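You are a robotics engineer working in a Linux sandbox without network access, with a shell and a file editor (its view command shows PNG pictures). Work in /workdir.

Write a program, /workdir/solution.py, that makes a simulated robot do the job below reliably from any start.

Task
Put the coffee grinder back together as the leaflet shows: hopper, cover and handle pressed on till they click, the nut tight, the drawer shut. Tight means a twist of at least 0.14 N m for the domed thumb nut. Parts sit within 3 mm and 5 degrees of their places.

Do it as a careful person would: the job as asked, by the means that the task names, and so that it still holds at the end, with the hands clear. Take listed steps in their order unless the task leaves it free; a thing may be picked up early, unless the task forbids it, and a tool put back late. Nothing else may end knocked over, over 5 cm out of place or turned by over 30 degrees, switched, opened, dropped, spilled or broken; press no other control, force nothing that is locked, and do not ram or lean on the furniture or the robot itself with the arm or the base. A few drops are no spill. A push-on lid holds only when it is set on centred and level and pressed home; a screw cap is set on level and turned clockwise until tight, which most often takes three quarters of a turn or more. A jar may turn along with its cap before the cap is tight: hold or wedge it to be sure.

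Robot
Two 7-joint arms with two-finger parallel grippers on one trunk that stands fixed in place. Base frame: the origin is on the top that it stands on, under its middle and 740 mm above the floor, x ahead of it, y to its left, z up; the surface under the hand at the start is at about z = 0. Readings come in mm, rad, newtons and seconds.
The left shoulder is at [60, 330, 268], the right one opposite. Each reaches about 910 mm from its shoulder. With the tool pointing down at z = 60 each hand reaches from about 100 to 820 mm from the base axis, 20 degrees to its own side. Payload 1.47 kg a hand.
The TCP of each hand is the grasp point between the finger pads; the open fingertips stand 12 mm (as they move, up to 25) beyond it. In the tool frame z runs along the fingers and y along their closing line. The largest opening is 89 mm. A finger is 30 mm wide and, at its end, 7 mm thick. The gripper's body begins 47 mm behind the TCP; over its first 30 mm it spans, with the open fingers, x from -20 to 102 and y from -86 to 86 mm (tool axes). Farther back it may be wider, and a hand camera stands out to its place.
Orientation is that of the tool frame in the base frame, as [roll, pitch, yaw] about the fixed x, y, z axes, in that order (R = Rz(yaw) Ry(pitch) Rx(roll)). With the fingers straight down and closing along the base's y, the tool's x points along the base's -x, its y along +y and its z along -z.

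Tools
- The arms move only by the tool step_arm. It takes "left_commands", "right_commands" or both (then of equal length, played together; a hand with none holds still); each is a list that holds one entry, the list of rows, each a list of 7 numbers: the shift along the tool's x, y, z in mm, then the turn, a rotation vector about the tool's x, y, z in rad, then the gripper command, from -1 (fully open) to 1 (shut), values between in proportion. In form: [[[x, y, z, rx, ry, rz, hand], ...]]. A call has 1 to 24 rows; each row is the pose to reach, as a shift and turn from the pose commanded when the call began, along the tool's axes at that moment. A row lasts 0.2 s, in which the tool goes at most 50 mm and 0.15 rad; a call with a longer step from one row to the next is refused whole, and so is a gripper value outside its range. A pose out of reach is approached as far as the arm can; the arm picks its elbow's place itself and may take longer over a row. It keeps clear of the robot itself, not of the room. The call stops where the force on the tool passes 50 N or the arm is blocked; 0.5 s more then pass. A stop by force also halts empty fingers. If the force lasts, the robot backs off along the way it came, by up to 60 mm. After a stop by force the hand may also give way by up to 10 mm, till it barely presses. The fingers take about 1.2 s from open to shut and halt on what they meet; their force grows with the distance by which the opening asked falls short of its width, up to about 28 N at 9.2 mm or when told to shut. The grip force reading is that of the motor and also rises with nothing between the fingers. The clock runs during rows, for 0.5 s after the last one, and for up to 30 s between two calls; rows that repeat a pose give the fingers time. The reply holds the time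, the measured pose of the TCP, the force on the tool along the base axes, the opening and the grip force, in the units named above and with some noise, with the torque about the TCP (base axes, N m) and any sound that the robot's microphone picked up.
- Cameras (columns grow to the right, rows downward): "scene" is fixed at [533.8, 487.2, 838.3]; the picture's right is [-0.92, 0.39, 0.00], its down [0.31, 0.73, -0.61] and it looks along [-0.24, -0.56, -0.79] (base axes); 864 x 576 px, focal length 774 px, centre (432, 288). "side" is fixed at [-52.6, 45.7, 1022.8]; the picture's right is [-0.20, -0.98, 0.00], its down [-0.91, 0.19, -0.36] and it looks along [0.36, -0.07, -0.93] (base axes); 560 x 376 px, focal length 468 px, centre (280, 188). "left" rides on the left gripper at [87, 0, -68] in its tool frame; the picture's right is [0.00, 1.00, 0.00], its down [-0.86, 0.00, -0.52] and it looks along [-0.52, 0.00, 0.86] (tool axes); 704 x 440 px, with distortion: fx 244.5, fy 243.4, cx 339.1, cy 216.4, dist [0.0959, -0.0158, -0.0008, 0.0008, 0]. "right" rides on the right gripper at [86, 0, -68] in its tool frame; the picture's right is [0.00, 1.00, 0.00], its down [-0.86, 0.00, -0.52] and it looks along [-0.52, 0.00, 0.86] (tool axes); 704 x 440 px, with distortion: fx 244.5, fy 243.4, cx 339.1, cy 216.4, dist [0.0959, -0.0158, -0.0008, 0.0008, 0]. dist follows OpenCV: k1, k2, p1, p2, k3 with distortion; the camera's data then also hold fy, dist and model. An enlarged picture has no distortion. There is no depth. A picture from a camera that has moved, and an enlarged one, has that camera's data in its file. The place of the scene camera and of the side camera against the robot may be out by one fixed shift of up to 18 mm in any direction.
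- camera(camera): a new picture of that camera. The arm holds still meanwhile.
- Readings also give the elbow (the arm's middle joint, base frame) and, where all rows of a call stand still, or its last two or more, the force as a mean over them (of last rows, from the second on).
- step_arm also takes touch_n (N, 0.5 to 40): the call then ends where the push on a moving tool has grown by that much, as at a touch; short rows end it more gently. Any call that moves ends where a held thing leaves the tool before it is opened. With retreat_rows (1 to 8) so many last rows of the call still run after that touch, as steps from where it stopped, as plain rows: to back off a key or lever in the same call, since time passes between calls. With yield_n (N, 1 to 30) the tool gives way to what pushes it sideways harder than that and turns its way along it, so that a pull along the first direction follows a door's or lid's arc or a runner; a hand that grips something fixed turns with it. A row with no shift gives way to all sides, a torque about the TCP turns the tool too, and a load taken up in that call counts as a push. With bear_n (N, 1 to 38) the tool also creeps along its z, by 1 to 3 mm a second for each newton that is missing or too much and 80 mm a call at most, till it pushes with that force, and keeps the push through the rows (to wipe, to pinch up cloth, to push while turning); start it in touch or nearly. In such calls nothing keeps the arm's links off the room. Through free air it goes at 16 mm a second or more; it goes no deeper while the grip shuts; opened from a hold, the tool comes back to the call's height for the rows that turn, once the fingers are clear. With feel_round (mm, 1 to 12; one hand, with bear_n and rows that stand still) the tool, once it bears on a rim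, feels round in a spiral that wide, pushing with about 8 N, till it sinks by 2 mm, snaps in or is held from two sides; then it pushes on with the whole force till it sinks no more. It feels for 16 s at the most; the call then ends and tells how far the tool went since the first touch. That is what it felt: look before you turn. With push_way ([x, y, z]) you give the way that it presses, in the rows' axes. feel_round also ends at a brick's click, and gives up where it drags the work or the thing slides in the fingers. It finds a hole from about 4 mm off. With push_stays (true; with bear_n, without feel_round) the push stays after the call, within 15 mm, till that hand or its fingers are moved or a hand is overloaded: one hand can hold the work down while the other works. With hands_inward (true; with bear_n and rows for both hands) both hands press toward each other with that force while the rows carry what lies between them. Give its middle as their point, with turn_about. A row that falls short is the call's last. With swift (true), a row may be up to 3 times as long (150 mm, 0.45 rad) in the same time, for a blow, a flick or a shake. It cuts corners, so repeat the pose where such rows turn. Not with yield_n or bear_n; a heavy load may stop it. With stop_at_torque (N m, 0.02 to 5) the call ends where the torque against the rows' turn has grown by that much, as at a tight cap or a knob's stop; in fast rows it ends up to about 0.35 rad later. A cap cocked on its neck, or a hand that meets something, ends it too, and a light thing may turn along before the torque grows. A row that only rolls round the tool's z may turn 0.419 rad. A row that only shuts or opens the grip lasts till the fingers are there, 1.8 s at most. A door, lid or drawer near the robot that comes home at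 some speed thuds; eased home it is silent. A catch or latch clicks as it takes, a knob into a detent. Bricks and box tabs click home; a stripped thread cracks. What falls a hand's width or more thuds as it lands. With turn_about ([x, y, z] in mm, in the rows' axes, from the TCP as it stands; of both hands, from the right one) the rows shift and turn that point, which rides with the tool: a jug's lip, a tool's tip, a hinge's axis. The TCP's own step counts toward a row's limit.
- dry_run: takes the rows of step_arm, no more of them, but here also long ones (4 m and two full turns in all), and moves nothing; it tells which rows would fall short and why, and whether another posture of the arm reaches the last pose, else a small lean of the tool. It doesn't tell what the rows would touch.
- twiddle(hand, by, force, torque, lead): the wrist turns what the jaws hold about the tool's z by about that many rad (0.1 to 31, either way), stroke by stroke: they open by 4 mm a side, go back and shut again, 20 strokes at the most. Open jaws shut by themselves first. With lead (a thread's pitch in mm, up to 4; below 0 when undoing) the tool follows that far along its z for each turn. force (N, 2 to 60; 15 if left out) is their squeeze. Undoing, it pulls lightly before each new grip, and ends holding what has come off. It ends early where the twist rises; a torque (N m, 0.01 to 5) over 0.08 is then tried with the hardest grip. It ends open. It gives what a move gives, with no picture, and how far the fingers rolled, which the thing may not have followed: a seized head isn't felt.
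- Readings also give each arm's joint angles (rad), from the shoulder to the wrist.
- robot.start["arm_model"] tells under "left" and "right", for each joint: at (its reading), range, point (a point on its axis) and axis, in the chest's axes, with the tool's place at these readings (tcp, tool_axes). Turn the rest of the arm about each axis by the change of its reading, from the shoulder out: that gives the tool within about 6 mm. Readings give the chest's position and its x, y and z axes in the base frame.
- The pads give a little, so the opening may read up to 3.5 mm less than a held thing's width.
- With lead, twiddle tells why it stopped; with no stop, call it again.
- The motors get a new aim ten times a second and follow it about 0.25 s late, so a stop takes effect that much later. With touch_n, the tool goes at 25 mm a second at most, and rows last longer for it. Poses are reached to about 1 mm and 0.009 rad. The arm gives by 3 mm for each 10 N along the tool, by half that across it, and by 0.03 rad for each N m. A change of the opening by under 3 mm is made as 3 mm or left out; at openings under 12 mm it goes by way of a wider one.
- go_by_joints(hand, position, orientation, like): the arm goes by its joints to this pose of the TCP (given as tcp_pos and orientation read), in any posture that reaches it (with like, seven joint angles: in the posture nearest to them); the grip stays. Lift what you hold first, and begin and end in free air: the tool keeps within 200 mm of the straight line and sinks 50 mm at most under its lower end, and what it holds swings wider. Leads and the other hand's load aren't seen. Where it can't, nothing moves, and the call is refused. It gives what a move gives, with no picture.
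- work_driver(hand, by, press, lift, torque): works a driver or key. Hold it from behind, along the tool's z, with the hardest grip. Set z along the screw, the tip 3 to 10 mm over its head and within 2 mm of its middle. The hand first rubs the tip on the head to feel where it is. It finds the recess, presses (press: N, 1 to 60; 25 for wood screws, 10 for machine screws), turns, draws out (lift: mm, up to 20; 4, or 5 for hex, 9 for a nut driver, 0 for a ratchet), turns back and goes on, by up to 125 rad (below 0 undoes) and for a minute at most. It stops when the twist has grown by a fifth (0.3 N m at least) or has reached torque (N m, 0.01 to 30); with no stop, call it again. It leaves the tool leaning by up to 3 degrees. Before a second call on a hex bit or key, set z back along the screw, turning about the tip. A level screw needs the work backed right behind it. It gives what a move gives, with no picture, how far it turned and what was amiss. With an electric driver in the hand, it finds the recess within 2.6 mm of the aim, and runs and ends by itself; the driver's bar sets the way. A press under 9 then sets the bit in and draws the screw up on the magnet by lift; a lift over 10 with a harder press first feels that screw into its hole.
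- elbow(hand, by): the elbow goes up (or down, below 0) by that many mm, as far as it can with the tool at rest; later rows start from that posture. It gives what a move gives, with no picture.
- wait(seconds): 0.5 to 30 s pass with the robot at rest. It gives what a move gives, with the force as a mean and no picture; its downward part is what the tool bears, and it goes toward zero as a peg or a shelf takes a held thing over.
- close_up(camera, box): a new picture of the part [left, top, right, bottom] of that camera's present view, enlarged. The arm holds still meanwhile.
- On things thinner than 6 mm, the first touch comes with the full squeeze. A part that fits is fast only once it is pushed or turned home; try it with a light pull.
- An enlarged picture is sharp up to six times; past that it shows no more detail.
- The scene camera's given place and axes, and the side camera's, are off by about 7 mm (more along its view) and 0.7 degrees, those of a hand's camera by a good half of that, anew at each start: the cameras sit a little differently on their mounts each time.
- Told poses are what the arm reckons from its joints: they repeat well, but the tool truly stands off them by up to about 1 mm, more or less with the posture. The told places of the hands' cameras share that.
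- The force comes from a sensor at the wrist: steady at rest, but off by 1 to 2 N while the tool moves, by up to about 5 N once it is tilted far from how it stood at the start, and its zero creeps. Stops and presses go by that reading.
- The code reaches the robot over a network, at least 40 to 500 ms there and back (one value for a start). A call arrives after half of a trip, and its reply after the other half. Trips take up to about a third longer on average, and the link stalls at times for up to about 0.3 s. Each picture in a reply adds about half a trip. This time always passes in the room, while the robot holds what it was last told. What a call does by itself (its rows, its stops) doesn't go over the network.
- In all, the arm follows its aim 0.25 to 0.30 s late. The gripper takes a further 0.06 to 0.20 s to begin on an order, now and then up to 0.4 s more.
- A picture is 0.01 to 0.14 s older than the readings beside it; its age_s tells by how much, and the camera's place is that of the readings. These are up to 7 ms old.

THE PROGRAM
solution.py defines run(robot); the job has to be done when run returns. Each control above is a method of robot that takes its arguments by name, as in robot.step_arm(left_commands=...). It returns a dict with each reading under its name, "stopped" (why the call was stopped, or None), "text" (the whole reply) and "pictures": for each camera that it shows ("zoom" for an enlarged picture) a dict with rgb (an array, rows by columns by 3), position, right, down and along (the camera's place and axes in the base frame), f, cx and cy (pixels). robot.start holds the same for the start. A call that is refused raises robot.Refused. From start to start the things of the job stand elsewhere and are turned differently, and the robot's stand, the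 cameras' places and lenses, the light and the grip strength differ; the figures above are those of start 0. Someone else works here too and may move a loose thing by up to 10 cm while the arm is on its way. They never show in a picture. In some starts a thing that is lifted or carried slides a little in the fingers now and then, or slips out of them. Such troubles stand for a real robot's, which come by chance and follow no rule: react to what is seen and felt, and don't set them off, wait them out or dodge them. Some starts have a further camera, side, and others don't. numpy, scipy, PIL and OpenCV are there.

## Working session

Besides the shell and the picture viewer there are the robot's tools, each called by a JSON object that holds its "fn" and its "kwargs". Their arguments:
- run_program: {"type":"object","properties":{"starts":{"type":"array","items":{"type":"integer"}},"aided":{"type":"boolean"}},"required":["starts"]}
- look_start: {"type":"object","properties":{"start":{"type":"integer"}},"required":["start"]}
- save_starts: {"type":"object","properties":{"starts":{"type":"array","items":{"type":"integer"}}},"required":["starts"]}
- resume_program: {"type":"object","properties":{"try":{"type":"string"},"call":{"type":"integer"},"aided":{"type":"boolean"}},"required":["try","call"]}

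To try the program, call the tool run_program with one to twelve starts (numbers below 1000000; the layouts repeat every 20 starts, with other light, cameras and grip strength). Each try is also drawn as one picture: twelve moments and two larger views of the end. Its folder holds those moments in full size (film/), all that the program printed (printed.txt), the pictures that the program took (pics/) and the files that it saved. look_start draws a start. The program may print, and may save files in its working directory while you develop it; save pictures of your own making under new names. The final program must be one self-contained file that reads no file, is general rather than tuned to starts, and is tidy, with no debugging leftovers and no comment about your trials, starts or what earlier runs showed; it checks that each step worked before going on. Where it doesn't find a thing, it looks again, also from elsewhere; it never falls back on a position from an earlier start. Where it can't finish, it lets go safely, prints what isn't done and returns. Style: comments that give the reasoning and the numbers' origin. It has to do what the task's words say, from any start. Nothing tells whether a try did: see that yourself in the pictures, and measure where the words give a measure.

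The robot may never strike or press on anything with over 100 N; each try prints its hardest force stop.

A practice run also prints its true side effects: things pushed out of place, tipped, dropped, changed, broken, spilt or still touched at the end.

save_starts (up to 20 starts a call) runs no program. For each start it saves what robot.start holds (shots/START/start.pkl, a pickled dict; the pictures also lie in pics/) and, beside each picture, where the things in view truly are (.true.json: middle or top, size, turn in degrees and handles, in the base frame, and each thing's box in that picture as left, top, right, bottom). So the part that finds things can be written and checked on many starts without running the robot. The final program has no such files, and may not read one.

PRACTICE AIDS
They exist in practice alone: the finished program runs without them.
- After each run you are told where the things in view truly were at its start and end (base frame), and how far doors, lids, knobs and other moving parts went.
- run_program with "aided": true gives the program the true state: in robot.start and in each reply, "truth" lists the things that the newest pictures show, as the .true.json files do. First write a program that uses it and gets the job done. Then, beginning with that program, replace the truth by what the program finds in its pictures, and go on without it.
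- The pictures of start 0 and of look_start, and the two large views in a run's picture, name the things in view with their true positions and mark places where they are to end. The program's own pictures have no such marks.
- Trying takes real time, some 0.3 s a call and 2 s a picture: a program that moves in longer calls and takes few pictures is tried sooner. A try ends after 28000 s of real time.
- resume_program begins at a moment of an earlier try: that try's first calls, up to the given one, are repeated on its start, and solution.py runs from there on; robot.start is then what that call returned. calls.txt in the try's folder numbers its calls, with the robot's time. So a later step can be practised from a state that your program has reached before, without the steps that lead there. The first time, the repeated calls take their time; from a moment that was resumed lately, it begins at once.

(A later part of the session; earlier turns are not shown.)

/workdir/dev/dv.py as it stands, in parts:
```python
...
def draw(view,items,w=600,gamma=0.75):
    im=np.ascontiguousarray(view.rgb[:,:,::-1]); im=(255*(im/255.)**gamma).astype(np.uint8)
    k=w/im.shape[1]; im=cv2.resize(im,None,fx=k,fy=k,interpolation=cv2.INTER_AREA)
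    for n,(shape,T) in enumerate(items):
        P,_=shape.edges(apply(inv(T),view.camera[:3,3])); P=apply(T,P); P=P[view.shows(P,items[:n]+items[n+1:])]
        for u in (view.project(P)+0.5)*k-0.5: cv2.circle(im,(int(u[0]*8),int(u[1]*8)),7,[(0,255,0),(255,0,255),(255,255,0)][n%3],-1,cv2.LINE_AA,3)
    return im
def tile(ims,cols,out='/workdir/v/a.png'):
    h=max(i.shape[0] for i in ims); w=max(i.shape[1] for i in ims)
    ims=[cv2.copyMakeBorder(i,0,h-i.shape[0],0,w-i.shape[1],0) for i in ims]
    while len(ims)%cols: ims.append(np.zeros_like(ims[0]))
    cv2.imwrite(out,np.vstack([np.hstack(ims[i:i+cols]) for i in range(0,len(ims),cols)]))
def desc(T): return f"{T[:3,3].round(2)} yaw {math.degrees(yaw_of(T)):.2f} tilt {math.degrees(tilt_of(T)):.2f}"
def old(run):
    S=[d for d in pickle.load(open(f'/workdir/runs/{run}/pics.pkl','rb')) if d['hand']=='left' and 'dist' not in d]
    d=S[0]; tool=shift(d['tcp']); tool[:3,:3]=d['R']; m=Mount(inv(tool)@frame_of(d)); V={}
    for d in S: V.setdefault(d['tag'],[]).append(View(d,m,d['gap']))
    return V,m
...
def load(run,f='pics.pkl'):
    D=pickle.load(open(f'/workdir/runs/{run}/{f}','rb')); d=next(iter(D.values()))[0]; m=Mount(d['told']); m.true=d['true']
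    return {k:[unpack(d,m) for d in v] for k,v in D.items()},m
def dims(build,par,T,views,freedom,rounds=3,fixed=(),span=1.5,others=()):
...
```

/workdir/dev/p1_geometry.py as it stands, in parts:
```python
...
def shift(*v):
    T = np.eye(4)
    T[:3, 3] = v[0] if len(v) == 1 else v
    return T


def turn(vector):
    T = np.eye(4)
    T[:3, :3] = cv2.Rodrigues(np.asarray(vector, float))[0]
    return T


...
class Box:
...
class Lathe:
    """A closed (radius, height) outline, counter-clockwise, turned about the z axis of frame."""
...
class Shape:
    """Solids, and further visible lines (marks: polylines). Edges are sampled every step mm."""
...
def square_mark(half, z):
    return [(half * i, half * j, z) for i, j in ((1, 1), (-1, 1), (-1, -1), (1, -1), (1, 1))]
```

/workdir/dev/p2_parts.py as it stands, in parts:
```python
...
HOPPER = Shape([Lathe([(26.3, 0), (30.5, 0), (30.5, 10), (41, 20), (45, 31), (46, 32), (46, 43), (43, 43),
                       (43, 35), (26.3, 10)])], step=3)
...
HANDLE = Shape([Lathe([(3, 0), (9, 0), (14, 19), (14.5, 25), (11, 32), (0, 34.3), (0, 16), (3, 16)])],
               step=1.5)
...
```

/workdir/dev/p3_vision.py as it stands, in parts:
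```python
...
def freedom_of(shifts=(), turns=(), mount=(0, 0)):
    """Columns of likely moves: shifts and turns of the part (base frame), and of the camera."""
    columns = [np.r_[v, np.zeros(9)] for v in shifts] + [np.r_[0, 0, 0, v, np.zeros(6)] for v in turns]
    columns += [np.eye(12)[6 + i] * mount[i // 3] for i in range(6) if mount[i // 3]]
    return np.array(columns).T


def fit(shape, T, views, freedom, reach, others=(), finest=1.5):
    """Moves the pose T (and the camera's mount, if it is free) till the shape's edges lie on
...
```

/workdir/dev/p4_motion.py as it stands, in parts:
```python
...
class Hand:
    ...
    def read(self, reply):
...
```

View /workdir/v/a.png

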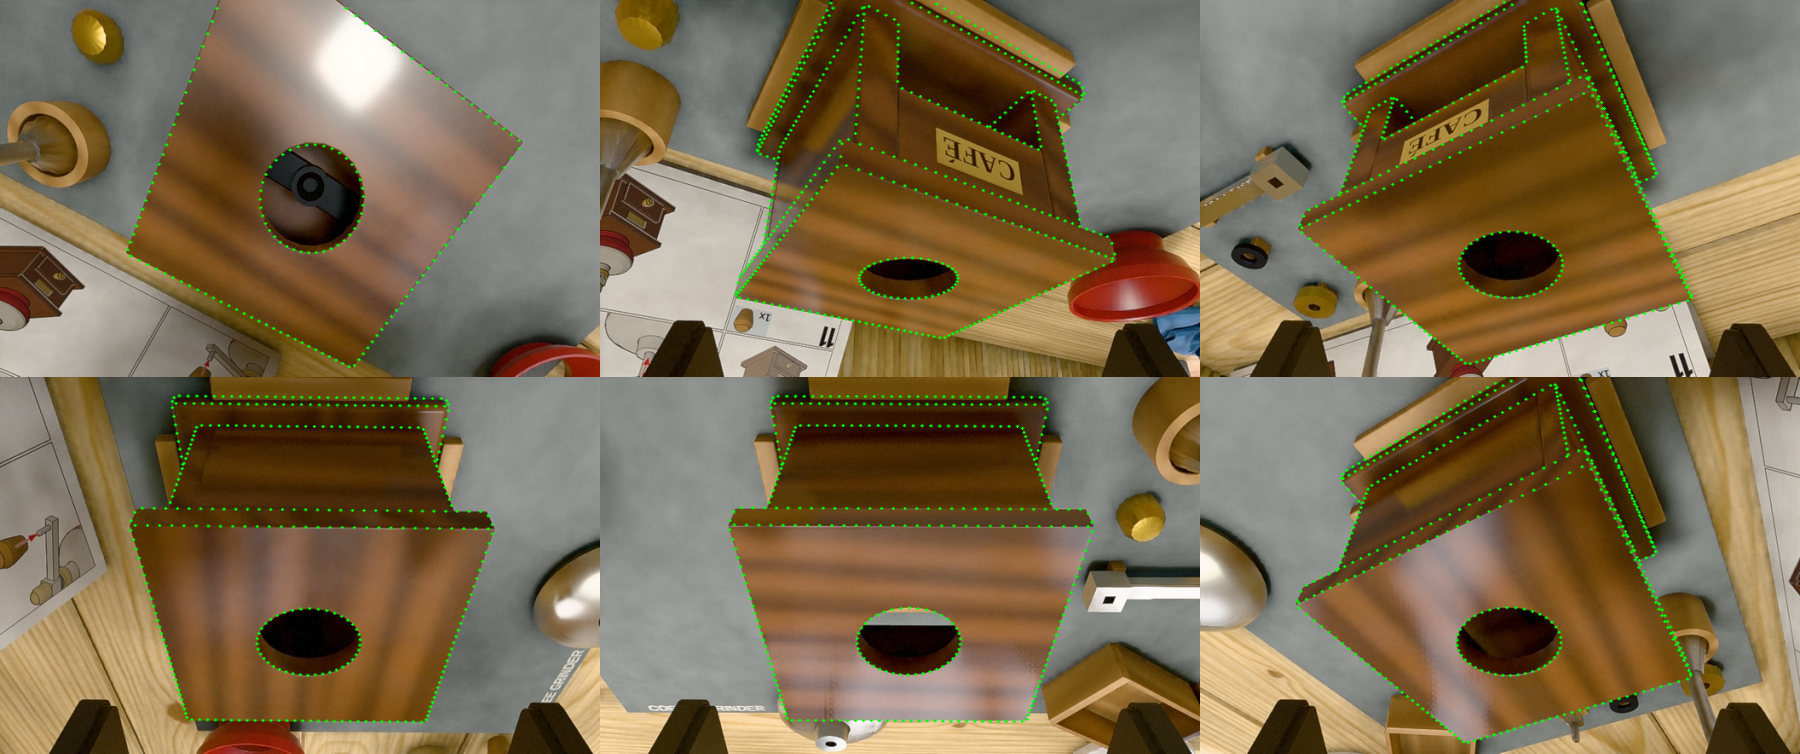

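```bash
cd /workdir; cat > dev/t6.py <<'E'
exec(open('dev/dv.py').read())
import inspect
V,m=load('007_start13'); m.true=pickle.load(open('dev/m13.pkl','rb'))
print({k:len(v) for k,v in V.items()},V['nut'][0].rgb.shape)
ims=[]
def go(name,b,T,fr,fixed=(),n=2,span=1.5,views=None):
    vs=views or V[name]
    par={k:v.default for k,v in inspect.signature(b).parameters.items()}
    T,s=fit(b(),T,vs,freedom_of([2*X,2*Y],[0.02*Z]),6)
    print(name); par,T=dims(b,par,T,vs,fr,fixed=fixed,span=span)
    for v in vs[:n]: ims.append(draw(v,[(b(**par),T)],470))
F=freedom_of([X,Y],[0.01*Z]); F3=freedom_of([X,Y,0.3*Z],[0.01*Z])
def dr(L=93,w=35,h=35,t=3.5,tb=3.5,fw=40,fh=38,ft=6,kz=19,kl=18,kr=8):
    return Shape([Box((0,L),(-w,w),(0,3)),Box((L-tb,L),(-w,w),(0,h)),Box((0,L),(w-t,w),(0,h)),Box((0,L),(-w,-w+t),(0,h)),Box((-ft,0),(-fw,fw),(0,fh)),Lathe([(0,0),(5,0),(kr,kl-6),(kr,kl-3),(5,kl),(0,kl)],shift(-ft,0,kz)@turn(-math.pi/2*Y))],step=3)
go('drawer',dr,shift(200,-278,10)@turn(Z*math.radians(56))@shift(-34,0,0),F,n=3)
def cr(h=10,H=12,w=6,z0=5,z1=12,L=84,px=78,pr=3,ph=24,sq=3.2):
    return Shape([Box((-h,h),(-h,h),(0,H)),Box((h,L),(-w,w),(z0,z1)),Lathe([(0,z1),(pr,z1),(pr,ph-2),(pr-1,ph),(0,ph)],shift(px,0,0))],step=1.5,marks=[square_mark(sq,H)])
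go('crank',cr,shift(323,-260,18)@turn(Z*math.radians(-90))@shift(-37,0,0),F3,n=3)
go('nut',lambda r=10.7,z=12,r2=7.5,H=19:Shape([Lathe([(0,0),(r,0),(r,z),(r2,H),(0,H)])],step=1.2),shift(370,-230,10),F,n=1)
go('washer',lambda r=11,ri=4.5,rc=5.3,H=4:Shape([Lathe([(ri,0),(r,0),(r,H),(rc,H),(ri,H-0.8)])],step=1.2),shift(365,-300,18),F3,n=1,span=0.6)
go('collar',lambda r=14.7,ri=4.4,H=8.5:Shape([Lathe([(ri,0),(r,0),(r,H),(ri,H)])],step=1.2),shift(425,-300,16),F3,n=1,span=0.6)
go('hopper',lambda n=30.5,ni=26.3,nz=10,r1=41,z1=20,r2=45,z2=31,R=46,H=43,Ri=43,zi=35,niz=10:Shape([Lathe([(ni,0),(n,0),(n,nz),(r1,z1),(r2,z2),(R,z2+1),(R,H),(Ri,H),(Ri,zi),(ni,niz)])],step=3),shift(413,118,10),F,n=2)
go('cover',lambda s=42.7,sz=4,R=46,r1=42,z1=12,r2=30,z2=20,kr=13,kz=24,kt=12,H=37.5,ri=4.5:Shape([Lathe([(ri,0),(s,0),(s,sz),(R,sz),(r1,z1),(r2,z2),(kr,kz),(kt,H),(ri,H)])],step=2.5),shift(181,-48,10),F,n=2,span=1)
go('ring',lambda b=20.5,fz=22,R=26,H=32,rc=18.5,ri=14.7,cz=28:Shape([Lathe([(ri,0),(b,0),(b,fz),(R,fz),(R,H),(rc,H),(ri,cz)])]),shift(249,189,0),F,n=1)
go('spindle',lambda r=4,sz=128,sq=2.8,tz=141,tr=2.5,H=152,cr=5.5,cz=50:Shape([Lathe([(0,20),(14,22),(cr,cz),(r,cz),(r,sz),(0,sz)]),Box((-sq,sq),(-sq,sq),(sz,tz)),Lathe([(0,tz),(tr,tz),(tr,H-1.5),(tr-1,H),(0,H)])],step=1.5),shift(425,-230,10),F,n=1,span=0.6)
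ims.append(draw(V['handle'][0],[(HANDLE,shift(218,252,0))],470))
tile(ims,4)
E
time python3 dev/t6.py | awk 'NR==1 || /^[a-z]+$/ || (NR-1)%4==0'
```

```text
{'housing': 6, 'drawer': 1, 'crank': 4, 'nut': 1, 'washer': 3, 'collar': 1, 'spindle': 3, 'hopper': 3, 'cover': 3, 'handle': 3, 'ring': 3} (442, 704, 3)
drawer
[ 181.27 -307.6    10.  ] yaw 55.88 tilt 0.00 0.464 {'L': 93.12, 'w': 34.53, 'h': 34.87, 't': 3.67, 'tb': 3.74, 'fw': 39.48, 'fh': 37.86, 'ft': 5.7, 'kz': 18.44, 'kl': 17.25, 'kr': 7.89}
crank
[ 323.97 -223.28   18.91] yaw -88.36 tilt 0.00 0.234 {'h': 10.15, 'H': 13.26, 'w': 5.45, 'z0': 3.06, 'z1': 10.18, 'L': 84.57, 'px': 78.4, 'pr': 2.91, 'ph': 23.77, 'sq': 3.13}
nut
[ 371.13 -229.83   10.  ] yaw -0.50 tilt 0.00 0.478 {'r': 10.77, 'z': 11.85, 'r2': 7.87, 'H': 18.08}
washer
[ 366.06 -300.36   18.16] yaw 0.32 tilt 0.00 0.413 {'r': 11.09, 'ri': 4.82, 'rc': 5.07, 'H': 3.92}
collar
[ 426.34 -300.15   16.51] yaw 0.02 tilt 0.00 0.481 {'r': 14.86, 'ri': 4.47, 'H': 8.19}
hopper
[413.3  117.91  10.  ] yaw -0.25 tilt 0.00 0.323 {'n': 30.74, 'ni': 28.13, 'nz': 9.44, 'r1': 39.89, 'z1': 20.51, 'r2': 45.41, 'z2': 33.16, 'R': 46.16, 'H': 43.13, 'Ri': 41.18, 'zi': 35.0, 'niz': 10.61}
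cover
[181.49 -48.51  10.  ] yaw 0.23 tilt 0.00 0.339 {'s': 42.12, 'sz': 5.34, 'R': 46.44, 'r1': 41.8, 'z1': 12.05, 'r2': 29.77, 'z2': 19.45, 'kr': 14.08, 'kz': 23.86, 'kt': 12.1, 'H': 36.94, 'ri': 4.51}
ring
[249.57 189.05   0.  ] yaw 0.02 tilt 0.00 0.506 {'b': 19.37, 'fz': 21.9, 'R': 26.18, 'H': 32.04, 'rc': 18.56, 'ri': 14.69, 'cz': 27.6}
spindle
[ 426.3  -230.27   10.  ] yaw 0.24 tilt 0.00 0.306 {'r': 3.95, 'sz': 128.78, 'sq': 2.68, 'tz': 141.08, 'tr': 2.45, 'H': 152.43, 'cr': 6.01, 'cz': 50.09}
real	0m25.056s
user	0m26.674s
sys	0m0.277s
```

View /workdir/v/a.png

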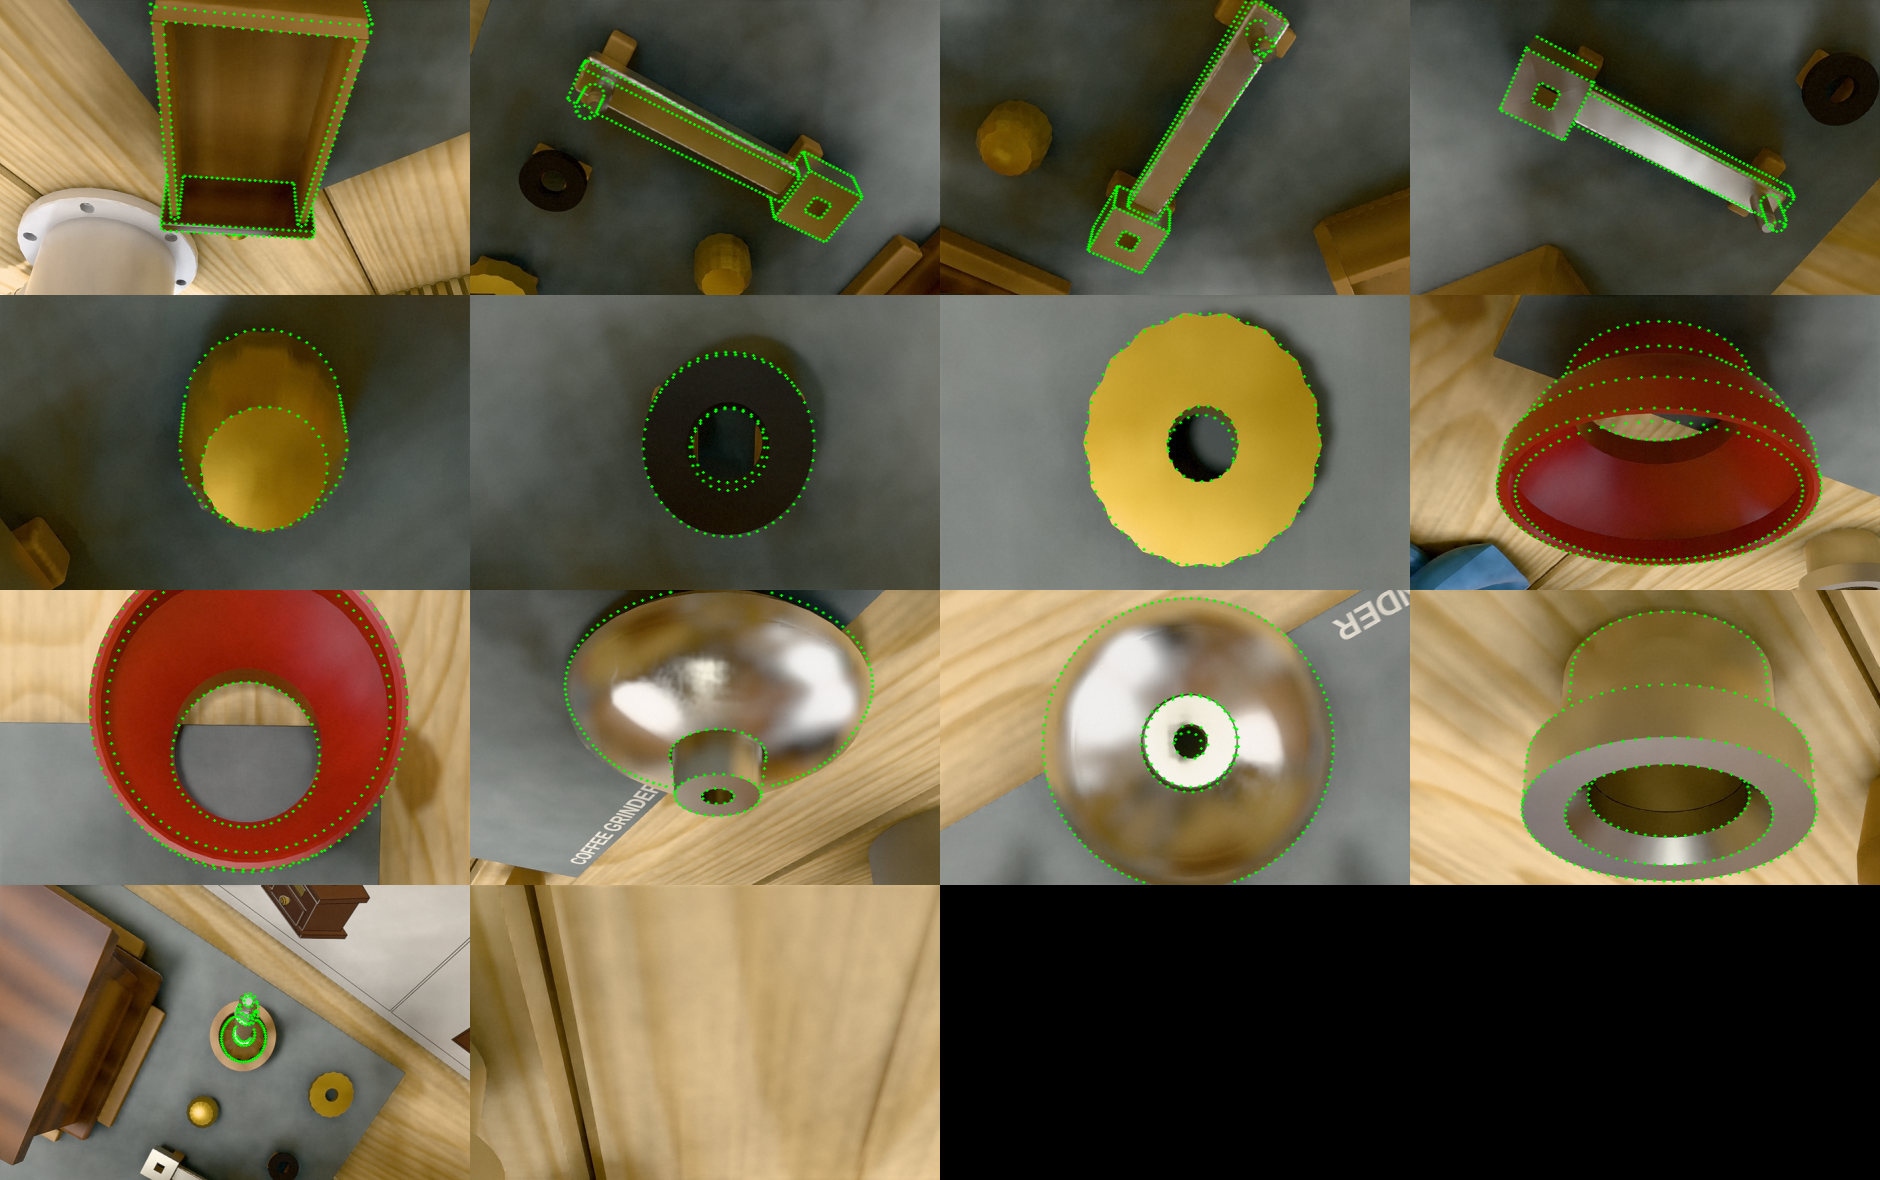

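```bash
cd /workdir; cat > dev/t7.py <<'E'
exec(open('dev/dv.py').read())
import inspect
V,m=load('007_start13'); m.true=pickle.load(open('dev/m13.pkl','rb'))
V2,m2=old('006_start12'); x=np.array([-3.18,3.38,5.89,0.66,-1.05,-0.24]); m2.true=m2.told@shift(x[:3])@turn(x[3:]/200)
ims=[]
def cr(h=10,H=14,w=6,z0=1,z1=8,L=84,px=78,pr=3,ph=24,sq=3.2):
    return Shape([Box((-h,h),(-h,h),(0,H)),Box((h,L),(-w,w),(z0,z1)),Lathe([(0,z1),(pr,z1),(pr,ph-2),(pr-1,ph),(0,ph)],shift(px,0,0))],step=1.5,marks=[square_mark(sq,H)])
par={k:v.default for k,v in inspect.signature(cr).parameters.items()}
par,T=dims(cr,par,shift(324,-223.3,18)@turn(Z*math.radians(-90)),V['crank'],freedom_of([X,Y],[0.01*Z]),rounds=4)
for v in V['crank'][:2]: ims.append(draw(v,[(cr(**par),T)],900,0.6))
T,s=fit(cr(**par),shift(325,-284,10)@turn(Z*math.radians(-30))@shift(-37,0,0),V2['grinder crank'],freedom_of([X,Y],[0.02*Z]),6); print(desc(T),s)
ims.append(draw(V2['grinder crank'][0],[(cr(**par),T)],900))
ims.append(draw(V['hopper'][2],[(HOPPER,shift(413.3,117.9,10))],900,0.6))
tile(ims,2)
E
time python3 dev/t7.py
```

```text
[ 323.92 -223.3    18.  ] yaw -89.82 tilt 0.00 0.29 {'h': 10.04, 'H': 14.18, 'w': 5.83, 'z0': 0.5, 'z1': 6.94, 'L': 84.27, 'px': 76.54, 'pr': 2.89, 'ph': 23.92, 'sq': 3.1}
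[ 323.92 -223.32   18.  ] yaw -89.85 tilt 0.00 0.472 {'h': 10.1, 'H': 14.2, 'w': 5.89, 'z0': 0.65, 'z1': 6.95, 'L': 84.28, 'px': 76.36, 'pr': 2.9, 'ph': 24.0, 'sq': 3.12}
[ 323.92 -223.35   18.  ] yaw -89.86 tilt 0.00 0.485 {'h': 10.1, 'H': 14.21, 'w': 5.91, 'z0': 0.68, 'z1': 6.98, 'L': 84.33, 'px': 76.3, 'pr': 2.91, 'ph': 24.0, 'sq': 3.13}
[ 323.92 -223.35   18.  ] yaw -89.86 tilt 0.00 0.487 {'h': 10.11, 'H': 14.19, 'w': 5.91, 'z0': 0.69, 'z1': 6.98, 'L': 84.34, 'px': 76.28, 'pr': 2.92, 'ph': 24.01, 'sq': 3.13}
[ 294.32 -264.86   10.  ] yaw -30.32 tilt 0.00 0.27039836988099747
real	0m7.449s
user	0m7.714s
sys	0m0.186s
```

View /workdir/v/a.png

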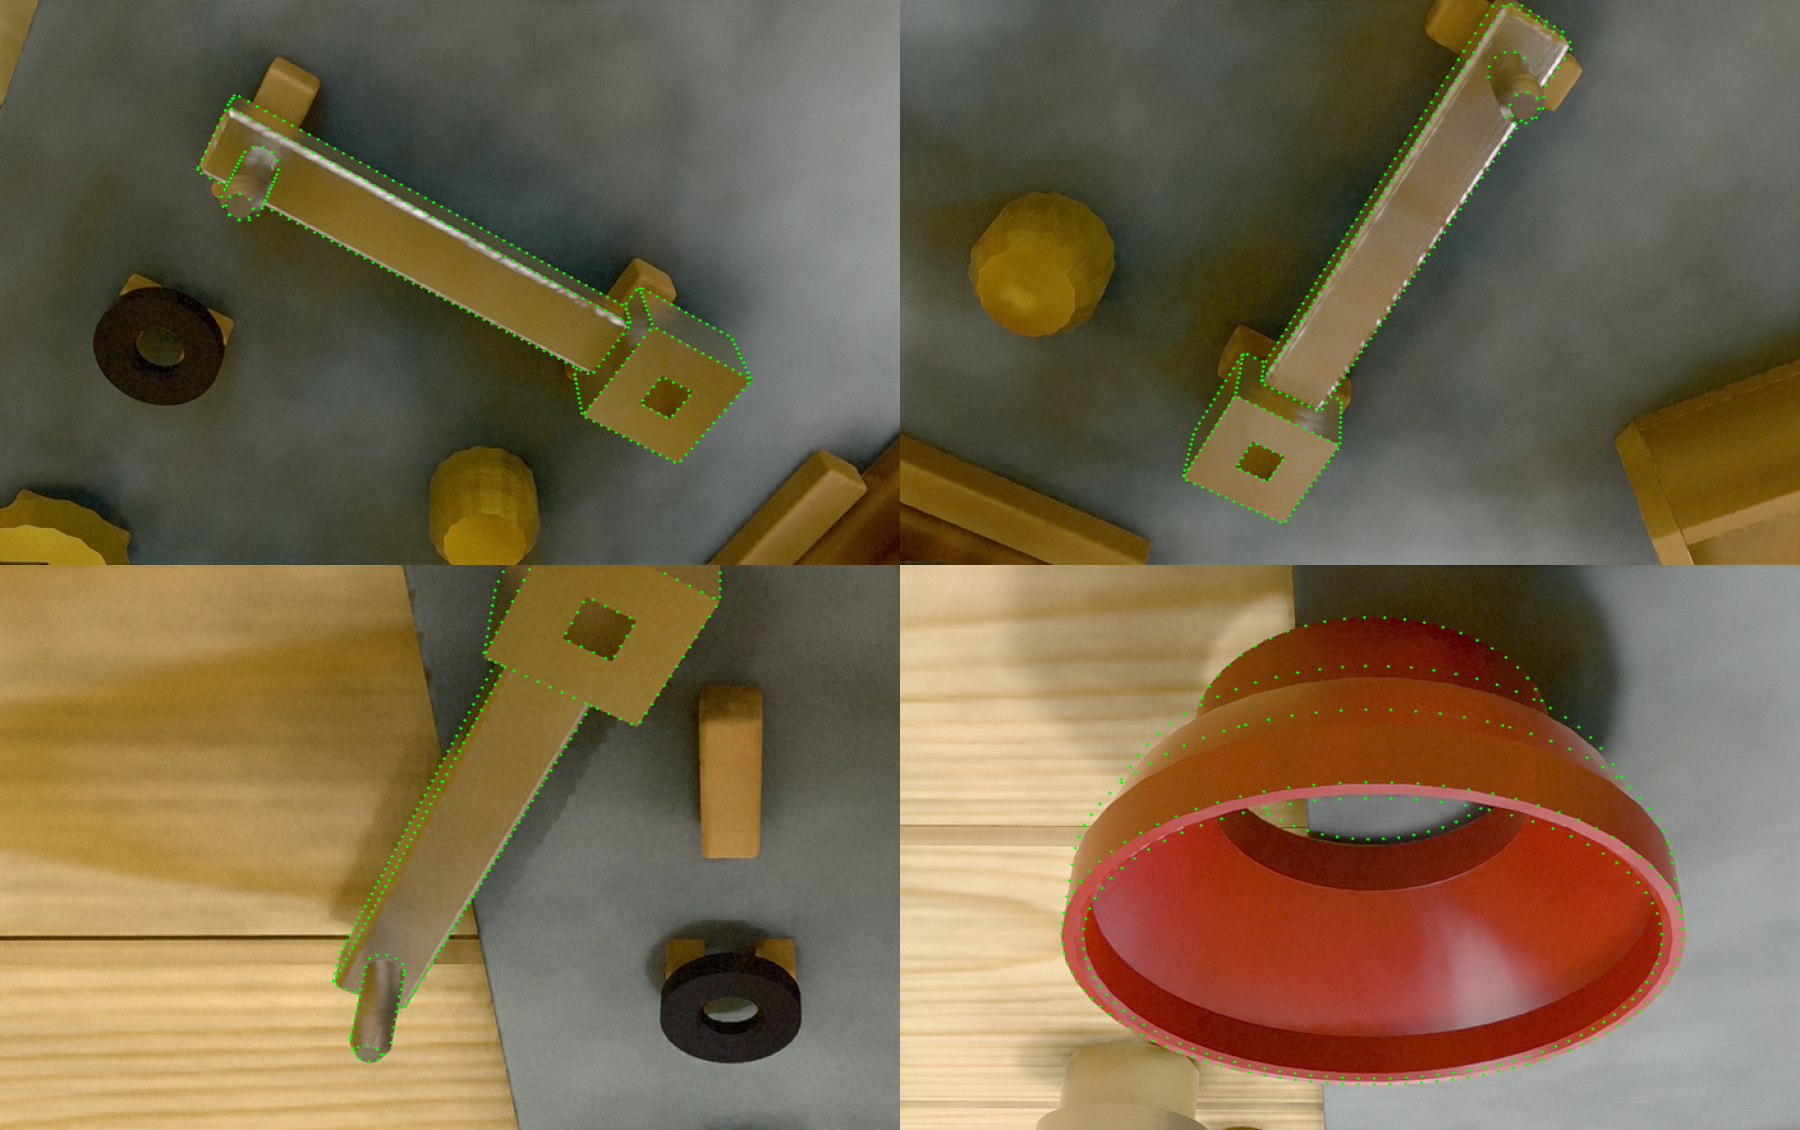

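```bash
cd /workdir; ls; ls dev runs; wc -l dev/*.py; cat dev/mk.sh
```

```text
dev
pics
runs
shots
solution.py
start0
v
dev:
005_start15.pkl
006_start12.pkl
base.py
cal0.py
dtail.py
dv.py
e1.py
e2.py
e3.py
e4.py
m13.pkl
meas.py
mk.sh
mont.py
p1_geometry.py
p2_parts.py
p3_vision.py
p4_motion.py
t1.py
t2.py
t3.py
t4.py
t5.py
t6.py
t7.py

runs:
002_start4
003_start0
004_start4
005_start15
006_start12
006_start16
007_start13
   66 dev/base.py
   42 dev/cal0.py
   13 dev/dtail.py
   39 dev/dv.py
   12 dev/e1.py
   30 dev/e2.py
   43 dev/e3.py
   19 dev/e4.py
   26 dev/meas.py
   14 dev/mont.py
  239 dev/p1_geometry.py
   58 dev/p2_parts.py
  184 dev/p3_vision.py
  308 dev/p4_motion.py
   14 dev/t1.py
   13 dev/t2.py
   10 dev/t3.py
   13 dev/t4.py
   13 dev/t5.py
   27 dev/t6.py
   14 dev/t7.py
 1197 total
#!/bin/bash
cd /workdir; cat "$@" > solution.py
```

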